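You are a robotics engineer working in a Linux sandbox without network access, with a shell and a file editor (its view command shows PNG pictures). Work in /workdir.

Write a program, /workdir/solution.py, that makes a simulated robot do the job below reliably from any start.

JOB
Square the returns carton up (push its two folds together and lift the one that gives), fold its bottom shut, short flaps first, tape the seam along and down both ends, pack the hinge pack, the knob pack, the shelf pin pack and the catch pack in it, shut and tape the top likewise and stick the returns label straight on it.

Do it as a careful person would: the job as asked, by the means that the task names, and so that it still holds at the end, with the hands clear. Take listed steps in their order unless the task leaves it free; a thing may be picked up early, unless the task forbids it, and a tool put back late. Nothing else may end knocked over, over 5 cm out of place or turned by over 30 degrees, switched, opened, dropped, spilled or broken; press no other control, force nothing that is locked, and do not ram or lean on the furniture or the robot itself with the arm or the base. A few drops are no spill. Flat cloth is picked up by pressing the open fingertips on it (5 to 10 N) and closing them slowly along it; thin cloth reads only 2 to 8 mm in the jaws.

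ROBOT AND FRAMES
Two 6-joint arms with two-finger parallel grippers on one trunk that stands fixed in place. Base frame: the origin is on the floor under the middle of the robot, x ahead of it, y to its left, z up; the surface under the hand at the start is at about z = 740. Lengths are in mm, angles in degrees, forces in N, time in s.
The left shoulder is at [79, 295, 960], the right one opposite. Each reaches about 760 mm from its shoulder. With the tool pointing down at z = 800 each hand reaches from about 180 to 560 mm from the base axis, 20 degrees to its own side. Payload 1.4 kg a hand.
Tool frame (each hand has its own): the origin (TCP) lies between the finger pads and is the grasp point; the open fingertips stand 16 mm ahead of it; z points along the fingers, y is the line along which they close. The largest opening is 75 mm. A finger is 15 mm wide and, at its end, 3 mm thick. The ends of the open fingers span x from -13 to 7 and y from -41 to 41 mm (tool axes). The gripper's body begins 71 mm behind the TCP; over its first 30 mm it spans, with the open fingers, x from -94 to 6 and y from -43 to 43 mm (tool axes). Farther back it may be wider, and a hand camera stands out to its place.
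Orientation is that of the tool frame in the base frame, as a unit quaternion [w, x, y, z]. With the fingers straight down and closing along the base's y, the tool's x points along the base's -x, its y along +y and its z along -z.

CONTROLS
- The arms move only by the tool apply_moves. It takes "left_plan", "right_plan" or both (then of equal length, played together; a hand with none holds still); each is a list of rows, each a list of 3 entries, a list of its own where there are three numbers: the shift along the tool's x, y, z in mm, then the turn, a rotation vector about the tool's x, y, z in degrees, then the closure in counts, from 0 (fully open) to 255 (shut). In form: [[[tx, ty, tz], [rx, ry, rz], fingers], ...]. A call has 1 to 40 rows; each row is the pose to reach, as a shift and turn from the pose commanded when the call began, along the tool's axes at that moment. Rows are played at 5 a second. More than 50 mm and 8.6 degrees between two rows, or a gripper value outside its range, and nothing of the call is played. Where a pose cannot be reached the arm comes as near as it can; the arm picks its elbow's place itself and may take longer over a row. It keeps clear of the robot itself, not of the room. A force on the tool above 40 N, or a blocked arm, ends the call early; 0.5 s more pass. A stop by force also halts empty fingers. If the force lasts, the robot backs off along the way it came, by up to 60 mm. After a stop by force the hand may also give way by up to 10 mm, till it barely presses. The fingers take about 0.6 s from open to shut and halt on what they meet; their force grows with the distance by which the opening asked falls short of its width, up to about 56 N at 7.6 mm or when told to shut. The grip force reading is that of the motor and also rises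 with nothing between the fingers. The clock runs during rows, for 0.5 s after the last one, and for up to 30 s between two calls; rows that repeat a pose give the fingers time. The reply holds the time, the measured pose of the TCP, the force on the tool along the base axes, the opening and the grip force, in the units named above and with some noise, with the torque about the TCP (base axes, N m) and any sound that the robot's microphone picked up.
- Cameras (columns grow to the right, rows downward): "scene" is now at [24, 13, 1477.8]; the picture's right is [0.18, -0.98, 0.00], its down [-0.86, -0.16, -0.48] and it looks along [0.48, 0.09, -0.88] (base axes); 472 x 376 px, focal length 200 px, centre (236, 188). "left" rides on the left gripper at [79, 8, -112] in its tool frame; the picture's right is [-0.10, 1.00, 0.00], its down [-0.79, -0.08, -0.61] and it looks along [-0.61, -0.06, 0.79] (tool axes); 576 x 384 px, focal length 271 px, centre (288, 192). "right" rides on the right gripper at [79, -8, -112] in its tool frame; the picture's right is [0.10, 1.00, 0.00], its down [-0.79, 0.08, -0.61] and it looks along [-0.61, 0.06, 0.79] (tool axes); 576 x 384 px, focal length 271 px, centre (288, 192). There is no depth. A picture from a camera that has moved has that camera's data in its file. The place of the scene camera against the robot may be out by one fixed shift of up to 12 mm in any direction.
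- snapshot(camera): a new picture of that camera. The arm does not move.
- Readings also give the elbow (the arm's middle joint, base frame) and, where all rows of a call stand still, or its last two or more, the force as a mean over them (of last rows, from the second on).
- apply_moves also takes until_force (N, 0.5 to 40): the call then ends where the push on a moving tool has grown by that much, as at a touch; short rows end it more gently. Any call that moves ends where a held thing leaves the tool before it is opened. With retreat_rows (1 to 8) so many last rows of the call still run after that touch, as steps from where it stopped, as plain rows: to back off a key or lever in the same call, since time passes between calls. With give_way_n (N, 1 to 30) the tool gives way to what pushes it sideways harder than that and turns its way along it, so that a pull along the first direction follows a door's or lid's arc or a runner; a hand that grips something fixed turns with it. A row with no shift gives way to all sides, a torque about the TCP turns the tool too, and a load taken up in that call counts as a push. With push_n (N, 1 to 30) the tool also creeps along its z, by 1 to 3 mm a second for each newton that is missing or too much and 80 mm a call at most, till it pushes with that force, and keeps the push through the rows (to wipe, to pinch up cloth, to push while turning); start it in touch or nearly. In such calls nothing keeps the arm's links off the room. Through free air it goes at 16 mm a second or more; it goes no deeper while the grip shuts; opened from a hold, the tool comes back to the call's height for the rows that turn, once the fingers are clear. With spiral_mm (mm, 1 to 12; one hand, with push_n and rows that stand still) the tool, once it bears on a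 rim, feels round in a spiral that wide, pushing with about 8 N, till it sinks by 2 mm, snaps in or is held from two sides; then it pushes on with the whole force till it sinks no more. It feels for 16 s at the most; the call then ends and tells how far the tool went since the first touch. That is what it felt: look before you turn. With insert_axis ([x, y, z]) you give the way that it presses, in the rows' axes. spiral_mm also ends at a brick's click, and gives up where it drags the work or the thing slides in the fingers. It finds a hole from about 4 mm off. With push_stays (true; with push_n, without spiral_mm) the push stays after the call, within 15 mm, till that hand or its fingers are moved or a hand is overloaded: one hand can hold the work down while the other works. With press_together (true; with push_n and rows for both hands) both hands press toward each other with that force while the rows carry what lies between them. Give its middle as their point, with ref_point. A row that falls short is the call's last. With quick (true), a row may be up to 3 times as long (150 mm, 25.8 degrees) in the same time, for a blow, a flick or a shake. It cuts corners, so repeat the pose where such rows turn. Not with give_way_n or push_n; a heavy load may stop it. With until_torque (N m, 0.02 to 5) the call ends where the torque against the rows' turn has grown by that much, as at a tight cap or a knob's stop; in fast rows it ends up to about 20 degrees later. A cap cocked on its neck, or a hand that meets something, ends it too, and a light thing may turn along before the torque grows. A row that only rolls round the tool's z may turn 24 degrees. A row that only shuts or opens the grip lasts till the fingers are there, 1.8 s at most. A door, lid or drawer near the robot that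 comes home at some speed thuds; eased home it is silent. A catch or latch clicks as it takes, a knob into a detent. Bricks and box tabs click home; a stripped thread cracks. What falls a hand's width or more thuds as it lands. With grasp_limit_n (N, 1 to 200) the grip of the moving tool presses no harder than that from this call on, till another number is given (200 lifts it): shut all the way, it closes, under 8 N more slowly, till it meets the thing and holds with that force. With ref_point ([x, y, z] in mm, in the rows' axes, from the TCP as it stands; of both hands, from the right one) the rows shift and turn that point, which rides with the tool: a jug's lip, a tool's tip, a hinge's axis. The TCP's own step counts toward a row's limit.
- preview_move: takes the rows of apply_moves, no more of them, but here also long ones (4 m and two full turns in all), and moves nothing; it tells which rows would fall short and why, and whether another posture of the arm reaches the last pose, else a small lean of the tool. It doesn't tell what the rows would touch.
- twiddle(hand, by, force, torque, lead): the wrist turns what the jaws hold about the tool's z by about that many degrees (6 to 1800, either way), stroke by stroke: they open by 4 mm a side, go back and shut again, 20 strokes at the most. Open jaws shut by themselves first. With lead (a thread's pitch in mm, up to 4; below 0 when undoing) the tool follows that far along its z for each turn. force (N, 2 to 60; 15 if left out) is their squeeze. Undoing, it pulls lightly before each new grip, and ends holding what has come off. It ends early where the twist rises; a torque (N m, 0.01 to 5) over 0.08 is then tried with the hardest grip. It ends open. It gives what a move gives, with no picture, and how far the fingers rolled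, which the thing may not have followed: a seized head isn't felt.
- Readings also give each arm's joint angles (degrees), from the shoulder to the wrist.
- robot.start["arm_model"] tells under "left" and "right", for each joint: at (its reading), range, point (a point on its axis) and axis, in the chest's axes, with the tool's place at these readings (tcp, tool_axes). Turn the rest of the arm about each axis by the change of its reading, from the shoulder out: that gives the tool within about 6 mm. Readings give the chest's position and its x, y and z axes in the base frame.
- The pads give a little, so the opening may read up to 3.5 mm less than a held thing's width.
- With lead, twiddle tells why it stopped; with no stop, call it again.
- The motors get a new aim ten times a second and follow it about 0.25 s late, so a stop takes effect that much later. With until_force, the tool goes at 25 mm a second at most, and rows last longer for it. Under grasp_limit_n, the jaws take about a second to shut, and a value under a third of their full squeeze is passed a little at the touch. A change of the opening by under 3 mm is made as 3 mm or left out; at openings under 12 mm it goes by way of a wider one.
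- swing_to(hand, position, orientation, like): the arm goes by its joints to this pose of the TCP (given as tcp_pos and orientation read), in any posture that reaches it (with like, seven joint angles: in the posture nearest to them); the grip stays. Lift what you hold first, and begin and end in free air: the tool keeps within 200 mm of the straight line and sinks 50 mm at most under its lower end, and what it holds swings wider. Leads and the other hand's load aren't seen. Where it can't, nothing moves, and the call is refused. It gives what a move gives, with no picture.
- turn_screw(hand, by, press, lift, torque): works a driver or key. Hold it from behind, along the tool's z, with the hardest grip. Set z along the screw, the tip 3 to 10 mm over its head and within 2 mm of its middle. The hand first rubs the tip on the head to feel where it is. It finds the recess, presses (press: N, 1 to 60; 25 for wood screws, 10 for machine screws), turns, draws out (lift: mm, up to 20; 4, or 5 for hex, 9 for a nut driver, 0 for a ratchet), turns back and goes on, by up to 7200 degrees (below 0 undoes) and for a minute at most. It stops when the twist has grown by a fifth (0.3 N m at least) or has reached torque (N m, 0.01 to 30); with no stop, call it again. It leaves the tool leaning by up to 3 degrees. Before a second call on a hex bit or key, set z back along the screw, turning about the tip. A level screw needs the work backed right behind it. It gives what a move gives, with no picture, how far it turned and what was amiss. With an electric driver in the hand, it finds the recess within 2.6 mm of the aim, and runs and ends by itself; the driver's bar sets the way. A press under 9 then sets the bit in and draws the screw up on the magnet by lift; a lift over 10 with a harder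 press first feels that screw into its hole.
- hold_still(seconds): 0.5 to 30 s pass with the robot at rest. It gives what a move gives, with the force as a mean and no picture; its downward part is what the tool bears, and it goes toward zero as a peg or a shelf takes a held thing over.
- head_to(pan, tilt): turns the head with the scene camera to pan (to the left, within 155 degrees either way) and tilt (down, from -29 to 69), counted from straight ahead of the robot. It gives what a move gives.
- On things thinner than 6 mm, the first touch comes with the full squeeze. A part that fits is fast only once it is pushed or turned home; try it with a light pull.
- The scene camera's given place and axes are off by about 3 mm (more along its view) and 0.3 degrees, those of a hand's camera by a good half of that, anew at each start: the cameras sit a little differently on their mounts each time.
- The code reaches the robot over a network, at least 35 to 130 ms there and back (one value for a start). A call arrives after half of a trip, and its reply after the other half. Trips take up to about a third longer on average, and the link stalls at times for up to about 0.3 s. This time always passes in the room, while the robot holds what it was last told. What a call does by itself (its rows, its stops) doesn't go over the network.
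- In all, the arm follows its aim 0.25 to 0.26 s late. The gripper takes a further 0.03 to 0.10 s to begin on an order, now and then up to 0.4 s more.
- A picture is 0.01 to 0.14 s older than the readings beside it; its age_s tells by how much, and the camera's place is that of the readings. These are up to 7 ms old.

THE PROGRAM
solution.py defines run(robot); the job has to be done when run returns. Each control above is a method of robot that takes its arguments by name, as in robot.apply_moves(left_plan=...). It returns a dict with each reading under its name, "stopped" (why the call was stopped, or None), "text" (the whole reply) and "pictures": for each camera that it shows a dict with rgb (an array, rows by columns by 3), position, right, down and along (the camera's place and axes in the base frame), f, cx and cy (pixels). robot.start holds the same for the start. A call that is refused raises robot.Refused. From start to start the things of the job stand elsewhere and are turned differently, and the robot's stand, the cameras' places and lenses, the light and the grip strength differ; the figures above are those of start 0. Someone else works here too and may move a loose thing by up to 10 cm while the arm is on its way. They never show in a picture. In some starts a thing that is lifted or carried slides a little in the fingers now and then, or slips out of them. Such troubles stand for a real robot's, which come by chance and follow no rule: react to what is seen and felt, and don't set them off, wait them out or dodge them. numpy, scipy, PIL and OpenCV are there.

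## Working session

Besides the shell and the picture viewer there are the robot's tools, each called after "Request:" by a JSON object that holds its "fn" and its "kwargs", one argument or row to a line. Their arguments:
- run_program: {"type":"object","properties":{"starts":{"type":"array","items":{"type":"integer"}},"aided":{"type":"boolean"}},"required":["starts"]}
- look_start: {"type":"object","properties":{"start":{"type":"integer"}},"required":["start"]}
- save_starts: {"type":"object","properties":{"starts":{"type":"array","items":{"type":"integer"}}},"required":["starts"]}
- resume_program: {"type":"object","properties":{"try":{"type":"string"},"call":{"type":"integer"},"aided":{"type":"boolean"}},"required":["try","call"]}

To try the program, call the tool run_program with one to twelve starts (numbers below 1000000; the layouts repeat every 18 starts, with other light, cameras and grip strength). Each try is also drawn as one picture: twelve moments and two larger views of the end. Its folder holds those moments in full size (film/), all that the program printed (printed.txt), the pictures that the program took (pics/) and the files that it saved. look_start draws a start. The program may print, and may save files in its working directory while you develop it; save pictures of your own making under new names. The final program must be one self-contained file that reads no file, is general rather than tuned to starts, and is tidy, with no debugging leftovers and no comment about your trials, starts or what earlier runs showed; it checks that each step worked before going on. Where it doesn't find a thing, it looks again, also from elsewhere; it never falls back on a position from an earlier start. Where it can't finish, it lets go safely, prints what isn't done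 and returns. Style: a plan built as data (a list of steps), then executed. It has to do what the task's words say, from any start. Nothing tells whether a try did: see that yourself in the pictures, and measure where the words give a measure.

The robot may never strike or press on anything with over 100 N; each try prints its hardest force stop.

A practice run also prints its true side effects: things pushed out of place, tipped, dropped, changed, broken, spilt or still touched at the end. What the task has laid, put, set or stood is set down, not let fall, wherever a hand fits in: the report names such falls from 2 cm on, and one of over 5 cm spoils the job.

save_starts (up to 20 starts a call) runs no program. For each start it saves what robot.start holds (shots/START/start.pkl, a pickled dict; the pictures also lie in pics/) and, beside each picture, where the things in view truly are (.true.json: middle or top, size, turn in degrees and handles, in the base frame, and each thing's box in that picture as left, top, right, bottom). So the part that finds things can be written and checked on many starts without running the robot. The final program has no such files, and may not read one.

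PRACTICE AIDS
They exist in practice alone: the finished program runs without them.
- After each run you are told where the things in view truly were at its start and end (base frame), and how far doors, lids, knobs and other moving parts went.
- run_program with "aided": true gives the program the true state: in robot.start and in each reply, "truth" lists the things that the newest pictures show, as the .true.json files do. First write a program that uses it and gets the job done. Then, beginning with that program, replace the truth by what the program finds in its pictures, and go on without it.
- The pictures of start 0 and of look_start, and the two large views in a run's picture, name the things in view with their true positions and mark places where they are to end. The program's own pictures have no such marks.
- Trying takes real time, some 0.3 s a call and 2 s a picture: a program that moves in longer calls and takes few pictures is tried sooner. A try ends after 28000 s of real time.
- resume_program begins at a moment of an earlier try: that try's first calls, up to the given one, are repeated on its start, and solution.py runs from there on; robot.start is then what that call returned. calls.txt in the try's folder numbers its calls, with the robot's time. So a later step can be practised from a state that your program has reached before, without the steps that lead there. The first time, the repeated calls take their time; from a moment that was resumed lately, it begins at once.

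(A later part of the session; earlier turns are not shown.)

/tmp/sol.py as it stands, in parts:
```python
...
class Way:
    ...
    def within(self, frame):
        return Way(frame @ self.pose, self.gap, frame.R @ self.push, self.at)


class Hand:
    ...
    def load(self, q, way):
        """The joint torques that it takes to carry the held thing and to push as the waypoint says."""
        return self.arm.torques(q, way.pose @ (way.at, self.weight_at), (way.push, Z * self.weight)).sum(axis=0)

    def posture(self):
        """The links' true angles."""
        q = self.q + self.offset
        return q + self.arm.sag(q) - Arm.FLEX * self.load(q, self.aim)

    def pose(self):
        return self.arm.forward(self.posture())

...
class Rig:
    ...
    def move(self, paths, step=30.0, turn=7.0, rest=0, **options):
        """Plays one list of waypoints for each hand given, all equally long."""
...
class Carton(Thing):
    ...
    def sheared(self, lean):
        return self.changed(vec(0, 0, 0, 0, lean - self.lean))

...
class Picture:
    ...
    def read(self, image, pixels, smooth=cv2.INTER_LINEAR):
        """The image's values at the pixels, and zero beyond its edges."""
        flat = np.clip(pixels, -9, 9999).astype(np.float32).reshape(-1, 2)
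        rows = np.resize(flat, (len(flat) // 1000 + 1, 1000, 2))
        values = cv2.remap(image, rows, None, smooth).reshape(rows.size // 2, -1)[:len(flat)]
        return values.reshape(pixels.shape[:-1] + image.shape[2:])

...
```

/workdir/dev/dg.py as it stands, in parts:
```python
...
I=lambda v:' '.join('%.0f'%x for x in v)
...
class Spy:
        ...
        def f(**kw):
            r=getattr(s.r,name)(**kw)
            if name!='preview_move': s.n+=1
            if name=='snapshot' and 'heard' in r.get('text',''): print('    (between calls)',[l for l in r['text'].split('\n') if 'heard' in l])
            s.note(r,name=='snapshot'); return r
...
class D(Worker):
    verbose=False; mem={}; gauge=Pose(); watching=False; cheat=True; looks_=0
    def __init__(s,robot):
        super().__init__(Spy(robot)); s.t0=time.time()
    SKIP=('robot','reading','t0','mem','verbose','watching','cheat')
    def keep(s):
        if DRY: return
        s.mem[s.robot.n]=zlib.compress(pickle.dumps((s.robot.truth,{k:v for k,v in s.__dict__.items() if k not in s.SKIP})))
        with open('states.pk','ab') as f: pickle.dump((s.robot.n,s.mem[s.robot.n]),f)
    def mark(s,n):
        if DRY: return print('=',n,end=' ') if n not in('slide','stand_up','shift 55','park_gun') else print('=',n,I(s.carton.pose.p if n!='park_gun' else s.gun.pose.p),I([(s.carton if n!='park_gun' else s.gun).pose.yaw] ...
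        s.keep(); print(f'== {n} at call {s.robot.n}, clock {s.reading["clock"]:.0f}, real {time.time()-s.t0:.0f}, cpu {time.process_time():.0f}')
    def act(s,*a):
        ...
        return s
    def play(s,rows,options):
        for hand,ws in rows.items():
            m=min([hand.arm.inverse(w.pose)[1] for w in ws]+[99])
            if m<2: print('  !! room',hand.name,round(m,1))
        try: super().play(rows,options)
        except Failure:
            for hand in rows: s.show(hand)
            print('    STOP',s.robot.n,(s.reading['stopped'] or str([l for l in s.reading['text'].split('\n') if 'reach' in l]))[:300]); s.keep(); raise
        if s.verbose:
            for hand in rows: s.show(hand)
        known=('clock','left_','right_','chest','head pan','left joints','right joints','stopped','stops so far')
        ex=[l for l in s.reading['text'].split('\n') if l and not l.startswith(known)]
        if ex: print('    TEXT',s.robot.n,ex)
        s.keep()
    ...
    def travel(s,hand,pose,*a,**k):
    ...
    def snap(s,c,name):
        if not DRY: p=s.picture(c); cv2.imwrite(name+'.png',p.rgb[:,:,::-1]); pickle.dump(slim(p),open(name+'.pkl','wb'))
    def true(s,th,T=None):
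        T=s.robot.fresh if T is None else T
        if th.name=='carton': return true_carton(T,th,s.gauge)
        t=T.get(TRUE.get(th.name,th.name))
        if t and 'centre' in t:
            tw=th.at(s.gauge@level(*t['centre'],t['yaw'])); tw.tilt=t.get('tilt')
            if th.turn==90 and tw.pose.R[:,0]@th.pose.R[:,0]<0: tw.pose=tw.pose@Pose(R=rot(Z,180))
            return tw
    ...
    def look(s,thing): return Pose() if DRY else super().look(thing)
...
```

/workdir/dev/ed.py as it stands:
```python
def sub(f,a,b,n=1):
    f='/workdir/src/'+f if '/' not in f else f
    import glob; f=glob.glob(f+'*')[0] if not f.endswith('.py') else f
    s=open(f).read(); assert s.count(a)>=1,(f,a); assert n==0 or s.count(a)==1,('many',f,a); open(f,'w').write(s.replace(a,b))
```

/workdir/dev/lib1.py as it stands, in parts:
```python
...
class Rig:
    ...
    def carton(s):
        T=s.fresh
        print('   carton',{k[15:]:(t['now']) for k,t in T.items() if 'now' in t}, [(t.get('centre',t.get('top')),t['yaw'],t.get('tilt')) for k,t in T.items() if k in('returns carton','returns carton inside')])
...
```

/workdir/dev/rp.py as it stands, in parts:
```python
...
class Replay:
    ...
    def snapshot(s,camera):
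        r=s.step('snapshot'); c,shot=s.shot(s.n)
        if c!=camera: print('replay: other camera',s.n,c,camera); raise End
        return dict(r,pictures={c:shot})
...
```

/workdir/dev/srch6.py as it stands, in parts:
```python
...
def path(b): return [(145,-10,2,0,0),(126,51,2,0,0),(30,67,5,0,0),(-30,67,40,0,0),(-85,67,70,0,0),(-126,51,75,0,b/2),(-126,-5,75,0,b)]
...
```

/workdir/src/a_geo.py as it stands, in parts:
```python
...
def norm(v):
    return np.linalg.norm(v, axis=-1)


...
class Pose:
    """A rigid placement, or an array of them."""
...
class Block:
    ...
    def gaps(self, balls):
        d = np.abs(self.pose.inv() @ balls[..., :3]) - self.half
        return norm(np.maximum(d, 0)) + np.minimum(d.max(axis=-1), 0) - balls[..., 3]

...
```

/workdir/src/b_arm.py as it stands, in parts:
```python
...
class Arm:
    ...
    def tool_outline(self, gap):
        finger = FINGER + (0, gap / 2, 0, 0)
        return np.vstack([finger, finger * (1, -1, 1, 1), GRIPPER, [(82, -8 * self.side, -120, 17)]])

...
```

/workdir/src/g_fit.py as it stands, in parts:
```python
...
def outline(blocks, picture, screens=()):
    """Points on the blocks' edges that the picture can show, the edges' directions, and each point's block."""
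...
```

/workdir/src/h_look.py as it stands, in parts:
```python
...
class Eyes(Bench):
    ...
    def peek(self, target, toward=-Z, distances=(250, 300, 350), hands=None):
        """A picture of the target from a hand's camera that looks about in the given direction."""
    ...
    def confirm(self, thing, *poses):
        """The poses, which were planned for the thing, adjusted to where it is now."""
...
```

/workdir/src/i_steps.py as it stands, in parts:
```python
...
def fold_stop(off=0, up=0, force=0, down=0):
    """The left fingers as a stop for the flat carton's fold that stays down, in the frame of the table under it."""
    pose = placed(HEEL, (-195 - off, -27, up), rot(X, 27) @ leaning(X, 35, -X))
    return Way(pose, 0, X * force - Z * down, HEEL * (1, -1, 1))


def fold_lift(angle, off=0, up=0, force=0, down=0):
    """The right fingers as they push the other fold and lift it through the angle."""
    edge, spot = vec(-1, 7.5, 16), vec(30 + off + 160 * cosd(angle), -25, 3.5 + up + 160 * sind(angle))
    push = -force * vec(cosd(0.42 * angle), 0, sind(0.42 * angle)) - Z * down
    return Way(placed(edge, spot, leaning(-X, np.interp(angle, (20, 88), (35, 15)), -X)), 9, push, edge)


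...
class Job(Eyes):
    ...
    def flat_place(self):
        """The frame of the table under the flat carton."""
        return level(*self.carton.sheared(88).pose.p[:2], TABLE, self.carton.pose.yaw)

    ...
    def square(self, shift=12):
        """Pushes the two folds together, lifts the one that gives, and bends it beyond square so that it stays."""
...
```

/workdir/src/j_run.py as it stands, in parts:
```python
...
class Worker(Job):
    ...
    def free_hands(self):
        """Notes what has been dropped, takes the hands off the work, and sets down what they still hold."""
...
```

View /tmp/a.png

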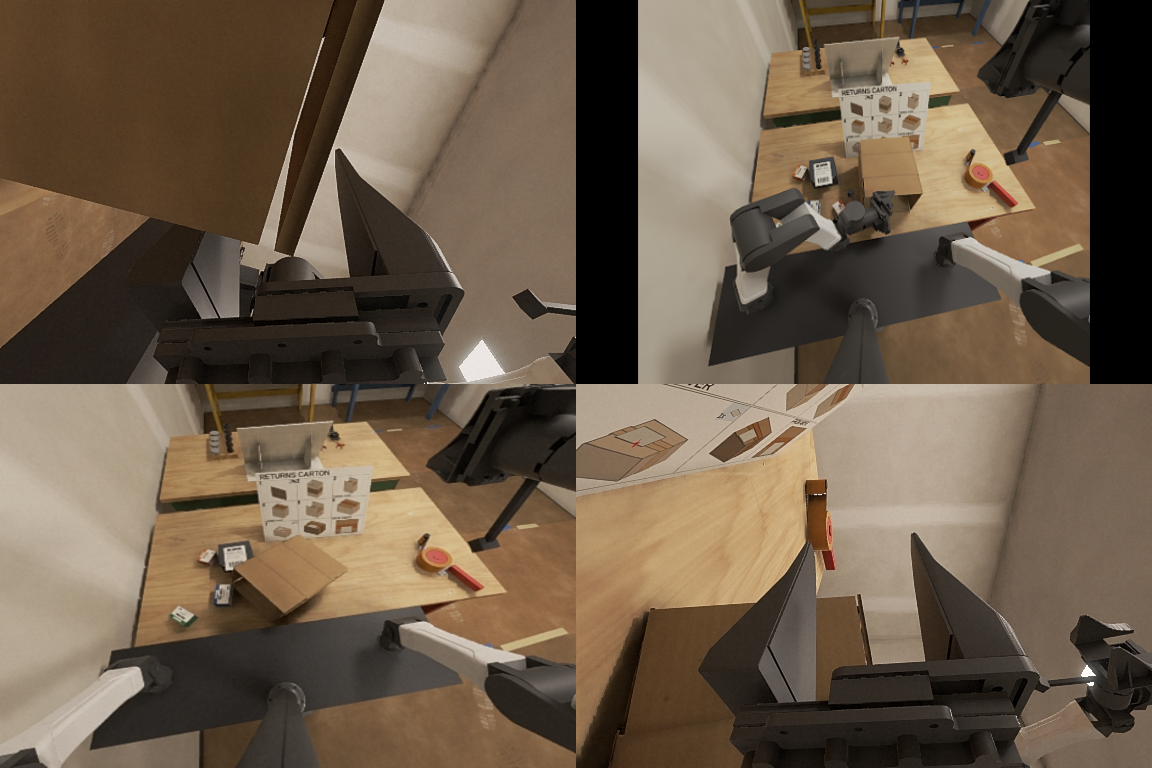

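```bash
cd /workdir; sed -n '/STEP 12/,$p' runs/113_start45/log.txt | cut -c1-330 | tail -32; echo; sed -n '/STEP 8/,$p' runs/113_start46/log.txt | cut -c1-330 | head -14; for s in 43 46; do grep -B4 -A2 "STOP" runs/113_start$s/log.txt | head -8 | cut -c1-250; done
```

```text
    TEXT 742 ['right hand out of reach, approached as far as the arm can: row 1 (row 1: the arm would meet the other arm; short by 7.0 mm and 2.0 degrees)']
    TEXT 742 ['right hand out of reach, approached as far as the arm can: row 1 (row 1: the arm would meet the other arm; short by 7.0 mm and 2.0 degrees)']
    TEXT 742 ['right hand out of reach, approached as far as the arm can: row 1 (row 1: the arm would meet the other arm; short by 7.0 mm and 2.0 degrees)']
    TEXT 742 ['right hand out of reach, approached as far as the arm can: row 1 (row 1: the arm would meet the other arm; short by 7.0 mm and 2.0 degrees)']
[743] r p=418 137 1037 e=0 0 0|0 -0 -0 F=1 1 -6 g=22/54 q=69 49 70 -27 168 -76
    STOP 743 ['right hand out of reach, approached as far as the arm can: row 1 (row 1: the arm would meet the other arm; short by 21.0 mm and 2.0 degrees)']
take the hands away: a move was cut short: out of reach
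    TEXT 747 ['right hand out of reach, approached as far as the arm can: row 1 (row 1: the arm would meet the other arm; short by 7.0 mm and 2.0 degrees)']
    TEXT 747 ['right hand out of reach, approached as far as the arm can: row 1 (row 1: the arm would meet the other arm; short by 7.0 mm and 2.0 degrees)']
    TEXT 747 ['right hand out of reach, approached as far as the arm can: row 1 (row 1: the arm would meet the other arm; short by 7.0 mm and 2.0 degrees)']
    TEXT 747 ['right hand out of reach, approached as far as the arm can: row 1 (row 1: the arm would meet the other arm; short by 7.0 mm and 2.0 degrees)']
[748] r p=418 137 1037 e=0 0 0|0 -0 0 F=1 1 -6 g=22/54 q=69 49 70 -27 168 -76
    STOP 748 ['right hand out of reach, approached as far as the arm can: row 1 (row 1: the arm would meet the other arm; short by 23.0 mm and 2.0 degrees)']
take the hands away: a move was cut short: out of reach
    TEXT 752 ['right hand out of reach, approached as far as the arm can: row 1 (row 1: the arm would meet the other arm; short by 7.0 mm and 2.0 degrees)']
    TEXT 752 ['right hand out of reach, approached as far as the arm can: row 1 (row 1: the arm would meet the other arm; short by 7.0 mm and 2.0 degrees)']
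    TEXT 752 ['right hand out of reach, approached as far as the arm can: row 1 (row 1: the arm would meet the other arm; short by 7.0 mm and 2.0 degrees)']
    TEXT 752 ['right hand out of reach, approached as far as the arm can: row 1 (row 1: the arm would meet the other arm; short by 7.0 mm and 2.0 degrees)']
[753] r p=418 137 1037 e=0 0 0|0 -0 0 F=0 1 -6 g=22/54 q=69 49 70 -27 168 -76
    STOP 753 ['right hand out of reach, approached as far as the arm can: row 1 (row 1: the arm would meet the other arm; short by 21.0 mm and 2.0 degrees)']
take the hands away: a move was cut short: out of reach
[755] r p=418 137 1038 e=0 0 0|0 -0 -0 F=0 2 -6 g=22/54 q=69 49 70 -27 168 -76
    STOP 755 ['right hand out of reach, approached as far as the arm can: row 1 (row 1: the arm would meet the other arm; short by 9.0 mm and 2.0 degrees)']
take the hands away: a move was cut short: out of reach
    TEXT 759 ['right hand out of reach, approached as far as the arm can: row 1 (row 1: the arm would meet the other arm; short by 5.0 mm and 1.0 degrees)']
    TEXT 759 ['right hand out of reach, approached as far as the arm can: row 1 (row 1: the arm would meet the other arm; short by 5.0 mm and 1.0 degrees)']
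    TEXT 759 ['right hand out of reach, approached as far as the arm can: row 1 (row 1: the arm would meet the other arm; short by 5.0 mm and 1.0 degrees)']
    TEXT 759 ['right hand out of reach, approached as far as the arm can: row 1 (row 1: the arm would meet the other arm; short by 5.0 mm and 1.0 degrees)']
[760] r p=418 136 1040 e=0 0 0|0 -0 0 F=1 2 -5 g=22/54 q=69 49 70 -28 168 -78
    STOP 760 ['right hand out of reach, approached as far as the arm can: row 1 (row 1: the arm would meet the other arm; short by 22.0 mm and 1.0 degrees)']
take the hands away: a move was cut short: out of reach
END 760 1264 NOT DONE tape the top

STEP 8 pack the knob pack 385
  grip l move the knob pack: cost 37 room 33 32 36 38 37 34 31 29 clear 11 9 8 26 11 19 28 39
   look 389 sl 0.82 knob p 205 264 759 y84 ERR -0 -0 0|0 0 1 moved 1 1
[391] l p=226 272 821 e=0 0 0|0 0 0 F=1 -0 1 g=75/0 q=-30 25 139 50 62 49
    STOP 391 ["left hand out of reach, approached as far as the arm can: row 1 (row 1: the arm would meet the robot's body; short by 20.0 mm and 1.0 degrees)"]
[391] l p=226 272 821 e=0 0 0|0 0 0 F=1 -0 1 g=75/0 q=-30 25 139 50 62 49
    STOP 391 ["left hand out of reach, approached as far as the arm can: row 1 (row 1: the arm would meet the robot's body; short by 20.0 mm and 1.0 degrees)"]
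pack the knob pack: a move was cut short: out of reach
    anchor left -3 -1 1 -> 1 -2 1 False
   look 399 s 0.73 carton 387 -230 796 y-88 [-2 1 -2 -4 1] moved 3 0
   look 400 s 0.73 carton 386 -229 798 y-88 [-2 1 -1 -4 1] moved 2 0
== recovered at call 401, clock 720, real 1247, cpu 85
  grip l move the knob pack: cost 38 room 34 34 37 37 28 28 28 28 clear 11 9 9 25 11 32 32 33
   look 404 sl 0.82 knob p 205 263 759 y83 ERR -0 -1 0|0 0 0 moved 1 0
   look 70 slr 0.71 carton 418 -218 746 y-89 [88 0 0 0 0] ERR 1 1 0|-1 -0 -1 [0 0 0 0 0] moved 4 0
   ## floor -12.0 -3.3 0.5 F -0 1 12 | -1 0 4
[73] l p=382 -2 754 e=-1 0 -1|0 0 -0 F=-1 2 4 g=0/40 q=35 39 122 -20 77 35
[73] r p=394 -421 757 e=0 0 0|0 0 0 F=4 -1 -2 g=10/0 q=-29 57 79 61 63 -38
    STOP 73 stopped in row 12 (right hand): the force on the tool passed its limit at 40 N (the readings are from after the stop); the commanded pose is now the measured one
square the carton up: a move was cut short: stopped in row 12 (right hand): the force on the tool passed its limit at 40 N (the readings are from after the stop); the commanded pose is now the measured one
    anchor left 4 -4 6 -> 1 -0 3 False
   look 73 slr 0.73 carton 406 -198 746 y-93 [88 0 0 0 0] ERR 2 3 0|-1 0 0 [0 0 0 0 0] moved 4 0
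   ## floor -13.4 -3.3 0.4 F -2 2 13 | -3 1 4
[76] l p=384 20 755 e=-1 -0 -1|-0 0 -0 F=-1 3 4 g=0/36 q=31 39 123 -16 71 27
[76] r p=365 -390 757 e=-0 1 0|0 0 -0 F=0 1 -1 g=10/0 q=-27 50 95 54 62 -30
    STOP 76 stopped in row 14 (right hand): the force on the tool passed its limit at 40 N (the readings are from after the stop); the commanded pose is now the measured one
square the carton up: a move was cut short: stopped in row 14 (right hand): the force on the tool passed its limit at 40 N (the readings are from after the stop); the commanded pose is now the measured one
    anchor left 3 -1 5 -> 1 -2 2 False
--
```

```bash
cd /workdir; sed -n '/STEP 12/,$p' runs/113_start45/log.txt | grep -v "rip'\]" | cut -c1-260 | head -42 | tail -30; cat dev/arms.py | head -40; cat > /tmp/t3.py <<'EOF'
import os,sys; os.environ['DRY']='1'; sys.path[:0]=['/workdir/dev','/workdir']
from dg import *
def state(run,call):
    mem={}
    with open(glob.glob(f'/workdir/runs/{run}*/states.pk')[0],'rb') as f:
        while f.peek(1): k,v=pickle.load(f); mem[k]=v
    return pickle.loads(zlib.decompress(mem[max(k for k in mem if k<=call)]))[1]
EOF
cp /tmp/t3.py dev/stt.py
```

```text
   672 roll true 98 -3 75 t2 | fk 95 0 72 t2 | aim 100 -1 70 F 0 2 -4 c -5 -0 1
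   674 roll true 96 -4 67 t2 | fk 93 3 69 t2 | aim 95 -1 66 F -0 0 4 c -5 -0 1
   676 roll true 53 -4 68 t4 | fk 48 2 69 t4 | aim 42 -4 66 F 3 -1 5 c -5 -0 1
   678 roll true 48 -4 68 t4 | fk 43 1 69 t4 | aim 37 -5 66 F 3 -2 5 c -5 -0 1
      slip 0 0 gap 21.8/54
   684 roll true -5 -0 66 t30 | fk -7 3 69 t30 | aim -10 0 64 F 3 -1 6 c -5 -0 1
   686 roll true -41 -7 64 t61 | fk -44 -5 70 t62 | aim -52 -2 63 F 3 -1 5 c -5 -0 1
   688 roll true -45 -3 66 t61 | fk -48 -2 69 t62 | aim -57 2 63 F 2 -1 5 c -5 -0 1
   690 roll true -78 1 64 t85 | fk -83 1 70 t86 | aim -88 3 63 F 4 -2 5 c -5 -0 1
   692 roll true -104 5 64 t84 | fk -110 4 69 t86 | aim -110 2 63 F 4 -1 4 c -5 -0 1
   694 roll true -107 2 66 t85 | fk -113 1 66 t85 | aim -112 -0 66 F 4 -1 -3 c -5 -0 1
   696 roll true -135 2 69 t84 | fk -142 -1 69 t84 | aim -140 -1 66 F 6 -3 -3 c -5 -0 1
   698 roll true -134 1 38 t85 | fk -139 -1 38 t85 | aim -139 -1 34 F 5 -3 -2 c -5 -0 1
      slip 0 0 gap 21.8/54
   704 roll true -127 2 29 t84 | fk -127 4 30 t84 | aim -126 0 36 F -12 3 -8 c 1 1 1
   706 roll true -127 -1 25 t78 | fk -127 2 25 t78 | aim -126 -3 24 F -11 2 -6 c 1 1 1
   708 roll true -127 -3 3 t69 | fk -127 -2 2 t69 | aim -126 -4 5 F -12 2 -6 c 1 1 1
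[710] r p=417 144 896 e=0 0 0|0 -0 -0 F=-1 -1 -4 g=22/54 q=70 61 79 -43 163 -62
    STOP 710 ['right hand out of reach, approached as far as the arm can: row 1 (row 1: the arm would meet the other arm; short by 9.0 mm and 1.0 degrees)']
[710] r p=417 144 896 e=0 0 0|0 -0 -0 F=-1 -1 -4 g=22/54 q=70 61 79 -43 163 -62
    STOP 710 ['right hand out of reach, approached as far as the arm can: row 1 (row 1: the arm would meet the other arm; short by 9.0 mm and 1.0 degrees)']
tape the top: a move was cut short: out of reach
[715] r p=419 144 923 e=-0 -0 -0|-0 0 -0 F=0 5 -7 g=22/54 q=70 58 78 -41 164 -64
    STOP 715 ['right hand out of reach, approached as far as the arm can: row 1 (row 1: the arm would meet the other arm; short by 26.0 mm and 1.0 degrees)']
[715] r p=419 144 923 e=-0 -0 -0|-0 0 -0 F=0 5 -7 g=22/54 q=70 58 78 -41 164 -64
    STOP 715 ['right hand out of reach, approached as far as the arm can: row 1 (row 1: the arm would meet the other arm; short by 26.0 mm and 1.0 degrees)']
tape the top: a move was cut short: out of reach
[719] r p=418 137 941 e=0 0 0|0 -0 -0 F=1 -0 -7 g=22/54 q=70 57 77 -39 166 -69
    STOP 719 ['right hand out of reach, approached as far as the arm can: row 2 (row 2: the arm would meet the other arm; short by 18.0 mm and 0.0 degrees)']
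tape the top: a move was cut short: out of reach
import os,sys; os.environ['DRY']='1'; sys.path[:0]=['/workdir/dev']
from dg import *
data=pickle.load(open('/workdir/runs/110_start5/arms.pk','rb')); L,R=Arm('left'),Arm('right')
free,hit=[],[]
for Lq,qr,t in data:
    if t.startswith('every'): free.append((Lq[-1],qr)); continue
    m=re.match(r'left hand would fall short: row (\d+).*?other arm',t)
    if not m or 'right hand' in t or int(m[1])<10: continue
    k=int(m[1])-1; free.append((Lq[k-1],qr)); hit.append((Lq[k],qr))
free,hit=np.array(free),np.array(hit)
def gaps(Q):
    o=[]
    for a,b in Q:
        a,b=L.outline(a,L.tool_outline(0)),R.outline(b,R.tool_outline(22)); d=norm(a[:,None,:3]-b[:,:3])-a[:,None,3]-b[:,3]; i,j=np.unravel_index(d.argmin(),d.shape); o.append((d.min(),i-len(a),j-len(b)))
    return np.array(o)
if __name__=='__main__':
    print(len(free),len(hit)); h=gaps(hit); print(np.percentile(h[:,0],[0,10,25,50,75,90,100]))
    for k in sorted({(i,j) for _,i,j in h}):
        v=h[(h[:,1]==k[0])&(h[:,2]==k[1]),0]; print(I(k),len(v),I([v.min(),np.median(v),v.max()]),end=' | ')
tf,th=[],[]; import collections; kinds=collections.Counter()
for Rq,t in pickle.load(open('/workdir/runs/111_start5/trunk.pk','rb')):
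    if t.startswith('every'): tf.append(Rq[-1]); continue
    m=re.match(r'right hand would fall short: row (\d+).*?: (the arm would meet[^;]*)',t); kinds[m and m[2]]+=1
    if not m or int(m[1])<8: continue
    k=int(m[1])-1; tf.append(Rq[k-1]); th.append(Rq[k])
tf,th=np.array(tf),np.array(th)
if __name__=='__main__':
    print('\n',kinds,len(tf),len(th)); b=R.outline(th,R.tool_outline(22)); d=TRUNK[0].gaps(b); i=d.argmin(1)-b.shape[1]
    for k in set(i): print(k,(i==k).sum(),np.percentile(d.min(1)[i==k],[0,50,100]))
    print(np.percentile(TRUNK[0].gaps(R.outline(tf,R.tool_outline(22))).min(1),[0,10,50,90]))
```

```bash
cd /workdir; cat > /tmp/t4.py <<'EOF'
exec(open('/workdir/dev/stt.py').read())
for call in (702,708,709,710,715,719,743):
    S=state('113_start45',call); L,R=S['hands']
    a,b=L.outline(),R.outline(); d=norm(a[:,None,:3]-b[:,:3])-a[:,None,3]-b[:,3]; i,j=np.unravel_index(d.argmin(),d.shape)
    nh=len(R.held); bb=R.arm.outline(R.posture(),R.arm.tool_outline(22)); d2=norm(a[:,None,:3]-bb[:,:3])-a[:,None,3]-bb[:,3]; i2,j2=np.unravel_index(d2.argmin(),d2.shape)
    print(call,'L',I(L.q),I(L.pose().p),'gap %.0f'%d.min(),i-len(a),j-len(b),'| no load %.0f'%d2.min(),i2-len(a),I(a[i2]),j2-len(bb),I(bb[j2]))
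S=state('113_start46',391); L,R=S['hands']; b=L.outline(); g=TRUNK[0].gaps(b); print(g.min(),g.argmin(),len(b),b[g.argmin()],L.gap)
for k in np.argsort(g)[:6]: print(k,I(b[k]),'%.0f'%g[k],I(L.pose().inv()@b[k,:3]))
EOF
python3 /tmp/t4.py; grep -n "plan l hold\|NOWAY" runs/113_start45/log.txt | cut -c1-200; sed -n '708,712p' runs/113_start45/calls.txt
```

```text
702 L 39 57 55 41 90 89 497 -120 866 gap 4 -11 -12 | no load 4 -11 265 125 1102 72 -12 182 29 1056 59
708 L 40 57 55 40 90 89 499 -124 866 gap 12 -11 -12 | no load 12 -11 265 124 1101 72 -12 182 8 1101 59
709 L 40 57 55 40 90 89 499 -124 866 gap 12 -11 -12 | no load 12 -11 265 124 1101 72 -12 182 8 1101 59
710 L 40 57 55 40 90 89 499 -124 866 gap 12 -11 -12 | no load 12 -11 265 124 1101 72 -12 183 8 1102 59
715 L 40 50 54 45 89 90 488 -115 921 gap 21 -11 -12 | no load 21 -11 252 135 1129 72 -12 181 1 1117 59
719 L 39 46 48 55 89 90 477 -106 974 gap 22 -126 -80 | no load 29 -10 270 120 1153 68 -12 180 -3 1125 59
743 L 40 32 34 82 89 89 398 -47 1136 gap 13 -11 -2 | no load 13 -11 196 179 1207 72 -2 261 208 1111 34
14.26225334793291 61 191 [164.2 301.9 869.    0. ] 75.0
61 164 302 869 0 14 10 68 -48
71 165 308 876 0 15 10 68 -57
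51 167 297 864 0 19 10 64 -42
69 166 328 859 0 19 -16 68 -57
59 165 322 852 0 23 -16 68 -48
41 171 293 859 0 24 10 60 -35
708 1206.5 s snapshot
709 1207.5 s apply_moves
710 1208.4 s apply_moves
711 1209.8 s apply_moves
712 1211.5 s apply_moves
```

```bash
cd /workdir; python3 dev/arms.py 2>&1 | cut -c1-900
```

```text
330 240
[-60.8 -44.5 -38.2 -30.2 -17.1  -3.4  16.6]
-24 -86 1 17 17 17 | -24 -58 1 16 16 16 | -24 -12 1 2 2 2 | -17 -17 1 2 2 2 | -17 -12 1 10 10 10 | -10 -12 14 -41 -27 -4 | -10 -2 1 9 9 9 | -9 -12 50 -61 -44 -28 | -9 -8 1 -14 -14 -14 | -9 -2 4 -14 -10 4 | -8 -12 80 -45 -35 -19 | -8 -3 1 -14 -14 -14 | -8 -2 2 -10 -1 7 | -7 -12 56 -36 -19 -3 | -7 -8 1 -12 -12 -12 | -7 -7 1 -10 -10 -10 | -7 -2 1 4 4 4 | -6 -12 17 -17 -3 7 | -6 -8 1 2 2 2 | -6 -7 1 3 3 3 | -5 -12 4 2 3 10 | 
 Counter({"the arm would meet the robot's body": 167}) 200 167
-9 1 [-30.2 -30.2 -30.2]
-8 4 [-24.8 -18.9 -11.5]
-7 19 [-24.8 -16.   -3.3]
-6 62 [-29.8 -14.4  -0.9]
-5 81 [-47.9 -35.5 -13.8]
[-64.3 -40.5 -21.5  -8.1]
```

```bash
cd /workdir; cat > /tmp/e.py <<'EOF'
import sys; sys.path.insert(0,'/workdir/dev')
from ed import sub
f='/workdir/dev/dg.py'
sub(f,'''    def play(s,rows,options):
''','''    split=0
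    def play(s,rows,options):
        n=len(next(iter(rows.values())))
        if s.split and n>s.split and len(rows)==2:
            for k in range(0,n,s.split): s.play({h:w[k:k+s.split] for h,w in rows.items()},options)
            return
''')
EOF
python3 /tmp/e.py
cat > dev/sq.py <<'EOF'
from dg import *
def sq(g,split=0):
    g.verbose=False; g.split=split; o=g.play; P=g.flat_place()
    def play(rows,options):
        n=len(next(iter(rows.values())))
        try: o(rows,options)
        finally:
          if len(rows)==2 and (not split or n<=split):
            g.robot.snapshot(camera='scene'); c=g.true(g.carton); s=''
            for h,pt in ((g.left,HEEL),(g.right,vec(-1,7.5,16))):
                s+=f' {h.name[0]} at {I(P.inv()@(h.pose()@pt))} aim {I(P.inv()@(h.aim.pose@pt))} F {I(P.R.T@h.force)} |'
            print(g.robot.n,s,c and 'lean %.1f low %s yaw %.1f'%(c.lean,I(P.inv()@c.sheared(88).pose.p),c.pose.yaw-P.yaw))
            if c and c.lean<70: raise SystemExit
    g.play=play
    try: g.square()
    except (Failure,SystemExit) as e: print('ended',e)
    g.snap('right','r'); g.snap('left','l')
EOF
PRE="from sq import sq; sq(g,0)" ./mk 113_start39 97 0 0
```

```text
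(no output)
```

Request:
{"fn": "resume_program", "kwargs": {
  "try": "113_start39",
  "call": 97,
  "aided": true
}}

```text
start 39: the program crashed; ended at 210 s after 1 calls; force stops 0; side effects: none; picture: runs/114_start39/film.png
truly, at the start (base frame, mm): returns carton middle [341.0, -226.0, 742.0], turned -96.0 degrees; hinge pack middle [286.0, -1.0, 760.0], turned -114.0 degrees; returns carton inside top [294.0, -221.0, 823.0], turned -96.0 degrees; knob pack middle [285.0, 108.0, 759.0], turned -19.0 degrees; shelf pin pack middle [421.0, -38.0, 755.0], turned 47.0 degrees; catch pack middle [370.0, 232.0, 757.0], turned 30.0 degrees; returns label middle [526.0, 141.0, 815.0], turned -126.0 degrees; returns carton left wall middle [344.0, -196.0, 748.0], turned to 2.0 degrees (shut 90.0, open 0.0); returns carton left bottom flap middle [255.0, -187.0, 748.0], turned to 0.0 degrees (shut 90.0, open 0.0); returns carton front bottom flap middle [248.0, -217.0, 742.0], turned to 0.0 degrees (shut 90.0, open 0.0); returns carton left top flap middle [434.0, -205.0, 748.0], turned to 0.0 degrees (shut 90.0, open 0.0); returns carton front top flap middle [434.0, -236.0, 742.0], turned to 0.0 degrees (shut 90.0, open 0.0); returns carton back wall middle [325.0, -385.0, 751.0], turned to 178.0 degrees (shut 90.0, open 0.0); returns carton back bottom flap middle [232.0, -376.0, 751.0], turned to 0.0 degrees (shut 90.0, open 0.0); returns carton back top flap middle [418.0, -395.0, 751.0], turned to 0.0 degrees (shut 90.0, open 0.0); label feeder middle [547.0, 126.0, 777.0], turned -126.0 degrees
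truly, at the end (base frame, mm): returns carton middle [387.0, -183.0, 742.0], turned -94.0 degrees; hinge pack middle [286.0, -1.0, 760.0], turned -114.0 degrees; returns carton inside top [340.0, -180.0, 823.0], turned -94.0 degrees; knob pack middle [285.0, 108.0, 759.0], turned -19.0 degrees; shelf pin pack middle [458.0, 280.0, 755.0], turned -60.0 degrees; catch pack middle [370.0, 232.0, 757.0], turned 30.0 degrees; returns label middle [526.0, 141.0, 815.0], turned -126.0 degrees; returns carton back wall middle [376.0, -343.0, 751.0], turned to 178.0 degrees (shut 90.0, open 0.0); returns carton left wall middle [389.0, -153.0, 748.0], turned to 2.0 degrees (shut 90.0, open 0.0); returns carton back top flap middle [469.0, -349.0, 751.0], turned to 0.0 degrees (shut 90.0, open 0.0); returns carton left bottom flap middle [299.0, -147.0, 748.0], turned to 0.0 degrees (shut 90.0, open 0.0); returns carton back bottom flap middle [282.0, -337.0, 751.0], turned to 0.0 degrees (shut 90.0, open 0.0); returns carton front bottom flap middle [293.0, -177.0, 742.0], turned to 0.0 degrees (shut 90.0, open 0.0); returns carton left top flap middle [478.0, -159.0, 748.0], turned to 0.0 degrees (shut 90.0, open 0.0); returns carton front top flap middle [480.0, -190.0, 742.0], turned to 0.0 degrees (shut 90.0, open 0.0); red tape gun middle [349.0, -662.0, 769.0], turned 20.0 degrees
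truly, parts that move: returns carton left wall turns from 90 (shut) to 0 (open) degrees: 2 at the start, 2 to 2 on the way, 2 at the end; returns carton left bottom flap turns from 90 (shut) to 0 (open) degrees: 0 at the start, 0 to 0 on the way, 0 at the end; returns carton front bottom flap turns from 90 (shut) to 0 (open) degrees: 0 at the start, 0 to 0 on the way, 0 at the end; returns carton left top flap turns from 90 (shut) to 0 (open) degrees: 0 at the start, 0 to 0 on the way, 0 at the end; returns carton front top flap turns from 90 (shut) to 0 (open) degrees: 0 at the start, 0 to 0 on the way, 0 at the end; returns carton back wall turns from 90 (shut) to 0 (open) degrees: 178 at the start, 178 to 178 on the way, 178 at the end; returns carton back bottom flap turns from 90 (shut) to 0 (open) degrees: 0 at the start, 0 to 0 on the way, 0 at the end; returns carton back top flap turns from 90 (shut) to 0 (open) degrees: 0 at the start, 0 to 0 on the way, 0 at the end
Traceback (most recent call last):
  File "solution.py", line 6, in run
    from sq import sq; sq(g,0)
                       ~~^^^^^
  File "/workdir/dev/sq.py", line 15, in sq
    try: g.square()
         ~~~~~~~~^^
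  File "/workdir/src/i_steps.py", line 301, in square
    self.travel(left, place @ fold_stop(12, 45).pose, 0, rest=0)
    ~~~~~~~~~~~^^^^^^^^^^^^^^^^^^^^^^^^^^^^^^^^^^^^^^^^^^^^^^^^^
  File "/workdir/dev/dg.py", line 140, in travel
    try: super().travel(hand,pose,*a,**k)
         ~~~~~~~~~~~~~~^^^^^^^^^^^^^^^^^^
  File "/workdir/src/e_plan.py", line 196, in travel
    self.play({hand: ways}, {})
    ~~~~~~~~~^^^^^^^^^^^^^^^^^^
  File "/workdir/dev/sq.py", line 6, in play
    try: o(rows,options)
         ~^^^^^^^^^^^^^^
  File "/workdir/dev/dg.py", line 111, in play
    s.keep()
    ~~~~~~^^
  File "/workdir/dev/dg.py", line 63, in keep
    s.mem[s.robot.n]=zlib.compress(pickle.dumps((s.robot.truth,{k:v for k,v in s.__dict__.items() if k not in s.SKIP})))
                                   ~~~~~~~~~~~~^^^^^^^^^^^^^^^^^^^^^^^^^^^^^^^^^^^^^^^^^^^^^^^^^^^^^^^^^^^^^^^^^^^^^^^^
AttributeError: Can't get local object 'sq.<locals>.play'
```

```bash
cd /workdir; ./lg
```

```text
/workdir/runs/114_start39
cat: /workdir/runs/114_start39/log.txt: No such file or directory
```

```bash
cd /workdir; sed -i "s/SKIP=('robot',/SKIP=('play','split','robot',/" dev/dg.py
```

```text
(no output)
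```

Request:
{"fn": "resume_program", "kwargs": {
  "try": "113_start39",
  "call": 97,
  "aided": true
}}

```text
start 39: the program ran to its end; ended at 287 s after 41 calls; force stops 0; side effects: none; picture: runs/115_start39/film.png
truly, at the start (base frame, mm): returns carton middle [341.0, -226.0, 742.0], turned -96.0 degrees; hinge pack middle [286.0, -1.0, 760.0], turned -114.0 degrees; returns carton inside top [294.0, -221.0, 823.0], turned -96.0 degrees; knob pack middle [285.0, 108.0, 759.0], turned -19.0 degrees; shelf pin pack middle [421.0, -38.0, 755.0], turned 47.0 degrees; catch pack middle [370.0, 232.0, 757.0], turned 30.0 degrees; returns label middle [526.0, 141.0, 815.0], turned -126.0 degrees; returns carton left wall middle [344.0, -196.0, 748.0], turned to 2.0 degrees (shut 90.0, open 0.0); returns carton left bottom flap middle [255.0, -187.0, 748.0], turned to 0.0 degrees (shut 90.0, open 0.0); returns carton front bottom flap middle [248.0, -217.0, 742.0], turned to 0.0 degrees (shut 90.0, open 0.0); returns carton left top flap middle [434.0, -205.0, 748.0], turned to 0.0 degrees (shut 90.0, open 0.0); returns carton front top flap middle [434.0, -236.0, 742.0], turned to 0.0 degrees (shut 90.0, open 0.0); returns carton back wall middle [325.0, -385.0, 751.0], turned to 178.0 degrees (shut 90.0, open 0.0); returns carton back bottom flap middle [232.0, -376.0, 751.0], turned to 0.0 degrees (shut 90.0, open 0.0); returns carton back top flap middle [418.0, -395.0, 751.0], turned to 0.0 degrees (shut 90.0, open 0.0); label feeder middle [547.0, 126.0, 777.0], turned -126.0 degrees
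truly, at the end (base frame, mm): returns carton middle [386.0, -184.0, 742.0], turned -91.0 degrees; returns label middle [526.0, 141.0, 815.0], turned -126.0 degrees
truly, parts that move: returns carton left wall turns from 90 (shut) to 0 (open) degrees: 2 at the start, 2 to 2 on the way, 2 at the end; returns carton left bottom flap turns from 90 (shut) to 0 (open) degrees: 0 at the start, 0 to 0 on the way, 0 at the end; returns carton front bottom flap turns from 90 (shut) to 0 (open) degrees: 0 at the start, 0 to 0.2 on the way, 0.2 at the end; returns carton left top flap turns from 90 (shut) to 0 (open) degrees: 0 at the start, 0 to 0.1 on the way, 0.1 at the end; returns carton front top flap turns from 90 (shut) to 0 (open) degrees: 0 at the start, 0 to 0.1 on the way, 0.1 at the end; returns carton back wall turns from 90 (shut) to 0 (open) degrees: 178 at the start, 178 to 178 on the way, 178 at the end; returns carton back bottom flap turns from 90 (shut) to 0 (open) degrees: 0 at the start, 0 to 0.1 on the way, 0.1 at the end; returns carton back top flap turns from 90 (shut) to 0 (open) degrees: 0 at the start, 0 to 0.1 on the way, 0.1 at the end
```

```bash
cd /workdir; ./lg
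```

```text
/workdir/runs/115_start39
   look 102 slr 0.69 carton 382 -264 746 y-94 [88 0 0 0 0] ERR 2 -2 0|-1 0 0 [0 0 0 0 0] moved 1 0
104  l at -204 -29 19 aim -203 -28 20 F -3 -2 1 | r at 201 -24 31 aim 201 -23 29 F -2 -2 1 | lean 88.0 low -1 -1 6 yaw 0.4
106  l at -205 -28 2 aim -203 -28 5 F -2 -2 12 | r at 202 -24 7 aim 201 -23 5 F -2 -2 2 | lean 88.0 low -1 -1 6 yaw 0.4
   ## floor -11.6 -0.2 1.9 F -2 3 12 | -2 2 2
108  l at -207 -30 -1 aim -205 -28 2 F -8 2 7 | r at 176 -22 8 aim 180 -23 6 F 6 0 1 | lean 88.0 low -16 0 6 yaw 0.4
110  l at -209 -32 -3 aim -205 -28 2 F -16 -1 5 | r at 176 -19 21 aim 178 -23 26 F 10 -0 -0 | lean 88.0 low -17 2 14 yaw 0.4
112  l at -171 -38 22 aim -205 -28 2 F -1 -0 -0 | r at 131 -25 54 aim 178 -23 26 F -1 -2 0 | lean 88.0 low 0 2 6 yaw 2.6
114  l at -173 -36 22 aim -205 -28 2 F 1 1 0 | r at 134 -23 64 aim 175 -23 42 F 2 2 -1 | lean 88.0 low 0 2 6 yaw 2.6
116  l at -182 -33 16 aim -205 -28 2 F 0 0 0 | r at 135 -24 85 aim 165 -23 71 F 2 2 -1 | lean 88.0 low 0 2 6 yaw 2.6
118  l at -189 -32 10 aim -205 -28 2 F 1 -1 1 | r at 122 -24 114 aim 142 -23 106 F 1 2 -1 | lean 88.0 low 0 2 6 yaw 2.6
120  l at -195 -31 7 aim -205 -28 2 F -2 -2 1 | r at 98 -25 138 aim 111 -23 135 F 0 0 -1 | lean 88.0 low 0 2 6 yaw 2.6
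122  l at -198 -31 5 aim -205 -28 2 F -1 -1 2 | r at 65 -25 156 aim 74 -24 154 F 1 3 -0 | lean 88.0 low 0 2 6 yaw 2.6
124  l at -200 -31 4 aim -205 -28 2 F 1 0 1 | r at 23 -24 164 aim 31 -24 163 F 0 3 -1 | lean 88.0 low 0 2 6 yaw 2.6
126  l at -185 -28 10 aim -193 -28 3 F -1 -2 1 | r at -10 -24 154 aim -10 -24 156 F -0 3 1 | lean 88.0 low 0 2 6 yaw 2.6
   look 132 slr 0.67 carton 384 -263 747 y-92 [88 0 0 0 0] ERR 1 -1 0|-1 0 0 [-0 0 0 -0 -0] moved 109 3
ended the carton has not stayed square
STEP 15 take the hands away 134
== aside at call 136, clock 284, real 101, cpu 21
END 136 284 done
```

```bash
cd /workdir; cat > dev/sq.py <<'EOF'
from dg import *
EDGE=vec(-1,7.5,16)
def sq(g,ups,down=3):
    left,right=g.hands
    for up in ups:
        def play(stops,lifts,**o):
            g.move({hand:[way.within(frame) for way in ways] for hand,frame,ways in ((left,place+floor,stops),(right,place+sole,lifts)) if ways},**o)
        def tell(tag):
            g.robot.snapshot(camera='scene'); c=g.true(g.carton)
            l,r=[place.inv()@(h.pose()@pt) for h,pt in ((left,HEEL),(right,EDGE))]
            print(f'   {tag}: l {l-place.R.T@floor} r {r-place.R.T@sole} F {I(place.R.T@left.force)} | {I(place.R.T@right.force)}','lean %.1f z %.1f'%(c.lean,c.sheared(88).pose.p[2]-740)); return c.lean
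        place,floor,sole=g.flat_place(),np.zeros(3),np.zeros(3)
        try:
            g.travel(left,place@fold_stop(12,45).pose,0,rest=0); g.travel(right,place@fold_lift(2,10,40).pose,9)
            place,=g.confirm(g.carton,place)
            play([fold_stop(9,20)],[fold_lift(2,10,10)],rest=1)
            play([fold_stop(9,5),fold_stop(9,5,0,12)],[fold_lift(2,10,-5),fold_lift(2,10,-5,0,12)],step=5,rest=2)
            gap,side,height=place.inv()@(left.pose()@HEEL)-fold_stop().pose@HEEL
            sole=Z*((right.pose()@EDGE)[2]-TABLE)
            place,floor=place@Pose(X*gap),place.R@vec(0,side,height)
            print('up',up,'floor',floor,'sole',sole,'F',I(right.force))
            play([fold_stop(0,0,0,6)],[fold_lift(2,10-gap,up)],step=4,rest=2); tell('pre')
            play([fold_stop(0,0,0,6),fold_stop(0,0,6,5)],[fold_lift(2,-4,up),fold_lift(2,0,up,9)],step=4,rest=2); tell(9)
            for a,f in ((6,12),(6,15),(6,18),(6,21)):
                play([fold_stop(0,0,.8*f,down)],[fold_lift(a,0,up,f)],step=6,rest=1)
                if tell(f)<86: break
            play([fold_stop(0,0,3,down),fold_stop(8,3),fold_stop(12,45)],[fold_lift(2,0,up,3),fold_lift(2,10,up),fold_lift(2,10,40)],step=6,rest=1)
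        except Failure as e: print(e); g.free_hands()
        g.look(g.carton); 
        if up!=ups[-1]: g.carton.pose=g.carton.pose
EOF
PRE="from sq import sq; sq(g,(-5,-3,-1,1,3),6)" ./mk 113_start39 97 0 0
```

```text
(no output)
```

Request:
{"fn": "resume_program", "kwargs": {
  "try": "113_start39",
  "call": 97,
  "aided": true
}}

```text
start 39: the program ran to its end; ended at 353 s after 115 calls; force stops 0; side effects: none; picture: runs/116_start39/film.png
truly, at the start (base frame, mm): returns carton middle [341.0, -226.0, 742.0], turned -96.0 degrees; hinge pack middle [286.0, -1.0, 760.0], turned -114.0 degrees; returns carton inside top [294.0, -221.0, 823.0], turned -96.0 degrees; knob pack middle [285.0, 108.0, 759.0], turned -19.0 degrees; shelf pin pack middle [421.0, -38.0, 755.0], turned 47.0 degrees; catch pack middle [370.0, 232.0, 757.0], turned 30.0 degrees; returns label middle [526.0, 141.0, 815.0], turned -126.0 degrees; returns carton left wall middle [344.0, -196.0, 748.0], turned to 2.0 degrees (shut 90.0, open 0.0); returns carton left bottom flap middle [255.0, -187.0, 748.0], turned to 0.0 degrees (shut 90.0, open 0.0); returns carton front bottom flap middle [248.0, -217.0, 742.0], turned to 0.0 degrees (shut 90.0, open 0.0); returns carton left top flap middle [434.0, -205.0, 748.0], turned to 0.0 degrees (shut 90.0, open 0.0); returns carton front top flap middle [434.0, -236.0, 742.0], turned to 0.0 degrees (shut 90.0, open 0.0); returns carton back wall middle [325.0, -385.0, 751.0], turned to 178.0 degrees (shut 90.0, open 0.0); returns carton back bottom flap middle [232.0, -376.0, 751.0], turned to 0.0 degrees (shut 90.0, open 0.0); returns carton back top flap middle [418.0, -395.0, 751.0], turned to 0.0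 degrees (shut 90.0, open 0.0); label feeder middle [547.0, 126.0, 777.0], turned -126.0 degrees
truly, at the end (base frame, mm): returns carton middle [392.0, -145.0, 742.0], turned -91.0 degrees; hinge pack middle [284.0, 16.0, 760.0], turned -111.0 degrees; returns carton inside top [345.0, -144.0, 823.0], turned -91.0 degrees; knob pack middle [285.0, 108.0, 759.0], turned -19.0 degrees; returns label middle [526.0, 141.0, 815.0], turned -126.0 degrees
truly, parts that move: returns carton left wall turns from 90 (shut) to 0 (open) degrees: 2 at the start, 2 to 7.5 on the way, 2 at the end; returns carton left bottom flap turns from 90 (shut) to 0 (open) degrees: 0 at the start, 0 to 0.1 on the way, 0.1 at the end; returns carton front bottom flap turns from 90 (shut) to 0 (open) degrees: 0 at the start, 0 to 0 on the way, 0 at the end; returns carton left top flap turns from 90 (shut) to 0 (open) degrees: 0 at the start, 0 to 0 on the way, 0 at the end; returns carton front top flap turns from 90 (shut) to 0 (open) degrees: 0 at the start, 0 to 0 on the way, 0 at the end; returns carton back wall turns from 90 (shut) to 0 (open) degrees: 178 at the start, 172.5 to 178 on the way, 178 at the end; returns carton back bottom flap turns from 90 (shut) to 0 (open) degrees: 0 at the start, 0 to 0 on the way, 0 at the end; returns carton back top flap turns from 90 (shut) to 0 (open) degrees: 0 at the start, 0 to 0 on the way, 0 at the end
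```

```bash
cd /workdir; ./lg | grep -v "^   look"
```

```text
/workdir/runs/116_start39
up -5 floor [-1.4  0.1  1.7] sole [0.  0.  6.5] F -2 -1 14
   pre: l [-197.7  -27.7   -1.9] r [213.  -25.    2.7] F -2 -3 8 | -1 -1 -1 lean 88.0 z 6.4
   9: l [-191.5  -32.7   -0.6] r [172.  -25.   14.9] F -2 -2 1 | 0 -1 -1 lean 88.0 z 6.4
   12: l [-184.3  -34.9    2.8] r [163.4 -27.1  28.2] F -2 -2 2 | 0 -0 -2 lean 88.0 z 6.4
   15: l [-178.   -35.5    6.3] r [156.  -27.2  32.1] F -1 -1 1 | -1 -1 -1 lean 88.0 z 6.4
   18: l [-173.  -37.   10.] r [150.8 -26.7  37.4] F -1 -1 1 | 0 1 -0 lean 88.0 z 6.4
   21: l [-166.7  -37.6   14.4] r [144.2 -27.2  41.8] F 1 2 -0 | 2 1 -1 lean 88.0 z 6.4
up -3 floor [-1.8  0.1  1.2] sole [0.  0.  7.1] F 3 -2 13
   pre: l [-197.2  -28.2   -1.2] r [212.  -23.9   4. ] F -4 -2 11 | 2 2 -2 lean 88.0 z 6.4
   9: l [-198.   -29.3   -2.6] r [176.1 -25.1  12.2] F -10 0 10 | 2 0 -1 lean 88.0 z 10.3
   12: l [-198.4  -29.7   -2.8] r [176.7 -23.8  19.8] F -17 -3 12 | 7 2 -2 lean 88.0 z 13.6
   15: l [-198.9  -30.1   -3.4] r [176.7 -25.4  19.8] F -19 -1 13 | 11 2 -2 lean 88.0 z 13.7
   18: l [-199.1  -30.2   -3.8] r [176.4 -24.7  19.2] F -21 -1 13 | 13 1 -1 lean 82.9 z 6.8
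up -1 floor [-0.5  0.   1.8] sole [0.  0.  6.9] F -2 1 12
   pre: l [-196.8  -28.7   -2.2] r [213.1 -25.4   4.6] F -1 -1 8 | 2 2 -2 lean 88.0 z 6.4
   9: l [-196.8  -30.6   -3. ] r [178.3 -24.   13.6] F -4 -2 5 | 1 -1 0 lean 88.0 z 11.2
   12: l [-196.7  -30.9   -3.9] r [178.5 -24.2  20.6] F -12 -4 7 | 8 2 -3 lean 88.0 z 13.9
   15: l [-196.7  -31.1   -3.7] r [179.1 -23.5  20.5] F -17 -2 9 | 8 -0 -1 lean 88.0 z 14.7
   18: l [-196.2  -32.7   -4.5] r [179.7 -23.3  20.4] F -13 1 7 | 14 -1 1 lean 82.5 z 6.7
up 1 floor [-0.9  0.   1.5] sole [0.  0.  6.8] F -1 2 13
   pre: l [-196.8  -27.6   -1.6] r [213.2 -25.3   7.8] F -3 -3 10 | 1 0 -2 lean 88.0 z 6.4
   9: l [-191.5  -32.3   -1.6] r [172.  -25.4  20.4] F -1 -2 3 | -1 -1 1 lean 88.0 z 6.4
   12: l [-185.5  -35.5    0.9] r [163.2 -27.6  32.7] F -2 -2 2 | -0 -0 -1 lean 88.0 z 6.4
   15: l [-178.9  -35.9    5.7] r [158.1 -26.9  37.7] F -1 0 1 | 1 0 -0 lean 88.0 z 6.4
   18: l [-173.4  -37.     9.4] r [151.8 -26.7  42.5] F -1 -1 1 | 1 -0 -0 lean 88.0 z 6.4
   21: l [-167.9  -37.7   13. ] r [145.  -27.4  46.6] F -1 -1 1 | 1 1 -1 lean 88.0 z 6.4
up 3 floor [-0.1  0.   1.4] sole [0.  0.  6.8] F 4 -3 14
   pre: l [-197.   -28.1   -1.5] r [214.7 -25.1   9.5] F -3 -3 10 | 0 -0 -1 lean 88.0 z 6.4
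   9: l [-191.5  -32.4   -0.6] r [171.3 -25.8  21.6] F -1 -0 1 | 0 1 -1 lean 88.0 z 6.4
   12: l [-184.6  -35.1    2.4] r [163.7 -26.5  34.6] F -1 -2 1 | 3 2 -2 lean 88.0 z 6.4
   15: l [-179.4  -34.8    6.3] r [157.6 -26.6  40.3] F -2 -2 1 | 0 -2 0 lean 88.0 z 6.4
   18: l [-173.2  -35.8   10.3] r [151.2 -25.8  45.1] F -1 -1 2 | 1 1 0 lean 88.0 z 6.4
   21: l [-168.1  -37.6   13.3] r [144.5 -27.8  49.3] F -2 -1 1 | -1 -1 0 lean 88.0 z 6.4
STEP 15 take the hands away 208
== aside at call 210, clock 350, real 187, cpu 11
END 210 350 done
```

```bash
cd /workdir; python3 - <<'EOF'
import sys; sys.path.insert(0,'/workdir/dev')
from ed import sub
f='/workdir/dev/sq.py'
sub(f,"[fold_lift(2,10,-5),fold_lift(2,10,-5,0,12)]","[fold_lift(2,10,5),fold_lift(2,10,up)]")
sub(f,"sole=Z*((right.pose()@EDGE)[2]-TABLE)\n","\n")
sub(f,"play([fold_stop(0,0,0,6)],[fold_lift(2,10-gap,up)],step=4,rest=2); tell('pre')","play([fold_stop(0,0,1,6)],[fold_lift(2,-18,up)],step=4,rest=2); tell('pre'); sl=(place.inv()@(right.pose()@EDGE))[0]-190; sole=place.R@X*sl")
sub(f,"play([fold_stop(0,0,0,6),fold_stop(0,0,6,5)],[fold_lift(2,-4,up),fold_lift(2,0,up,9)],step=4,rest=2); tell(9)","play([fold_stop(0,0,7,6)],[fold_lift(2,0,up,9)],step=4,rest=2); tell(9)")
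sub(f,"((6,12),(6,15),(6,18),(6,21))","((6,11),(6,14),(6,17),(6,20),(6,23))")
sub(f,"(a,0,up,f)","(a,0,0,f)")
sub(f,"fold_lift(2,10,up),fold_lift(2,10,40)]","fold_lift(2,10,5),fold_lift(2,10,40)]")
EOF
PRE="from sq import sq; sq(g,(-3,0,3,5),6)" ./mk 113_start39 97 0 0
```

```text
(no output)
```

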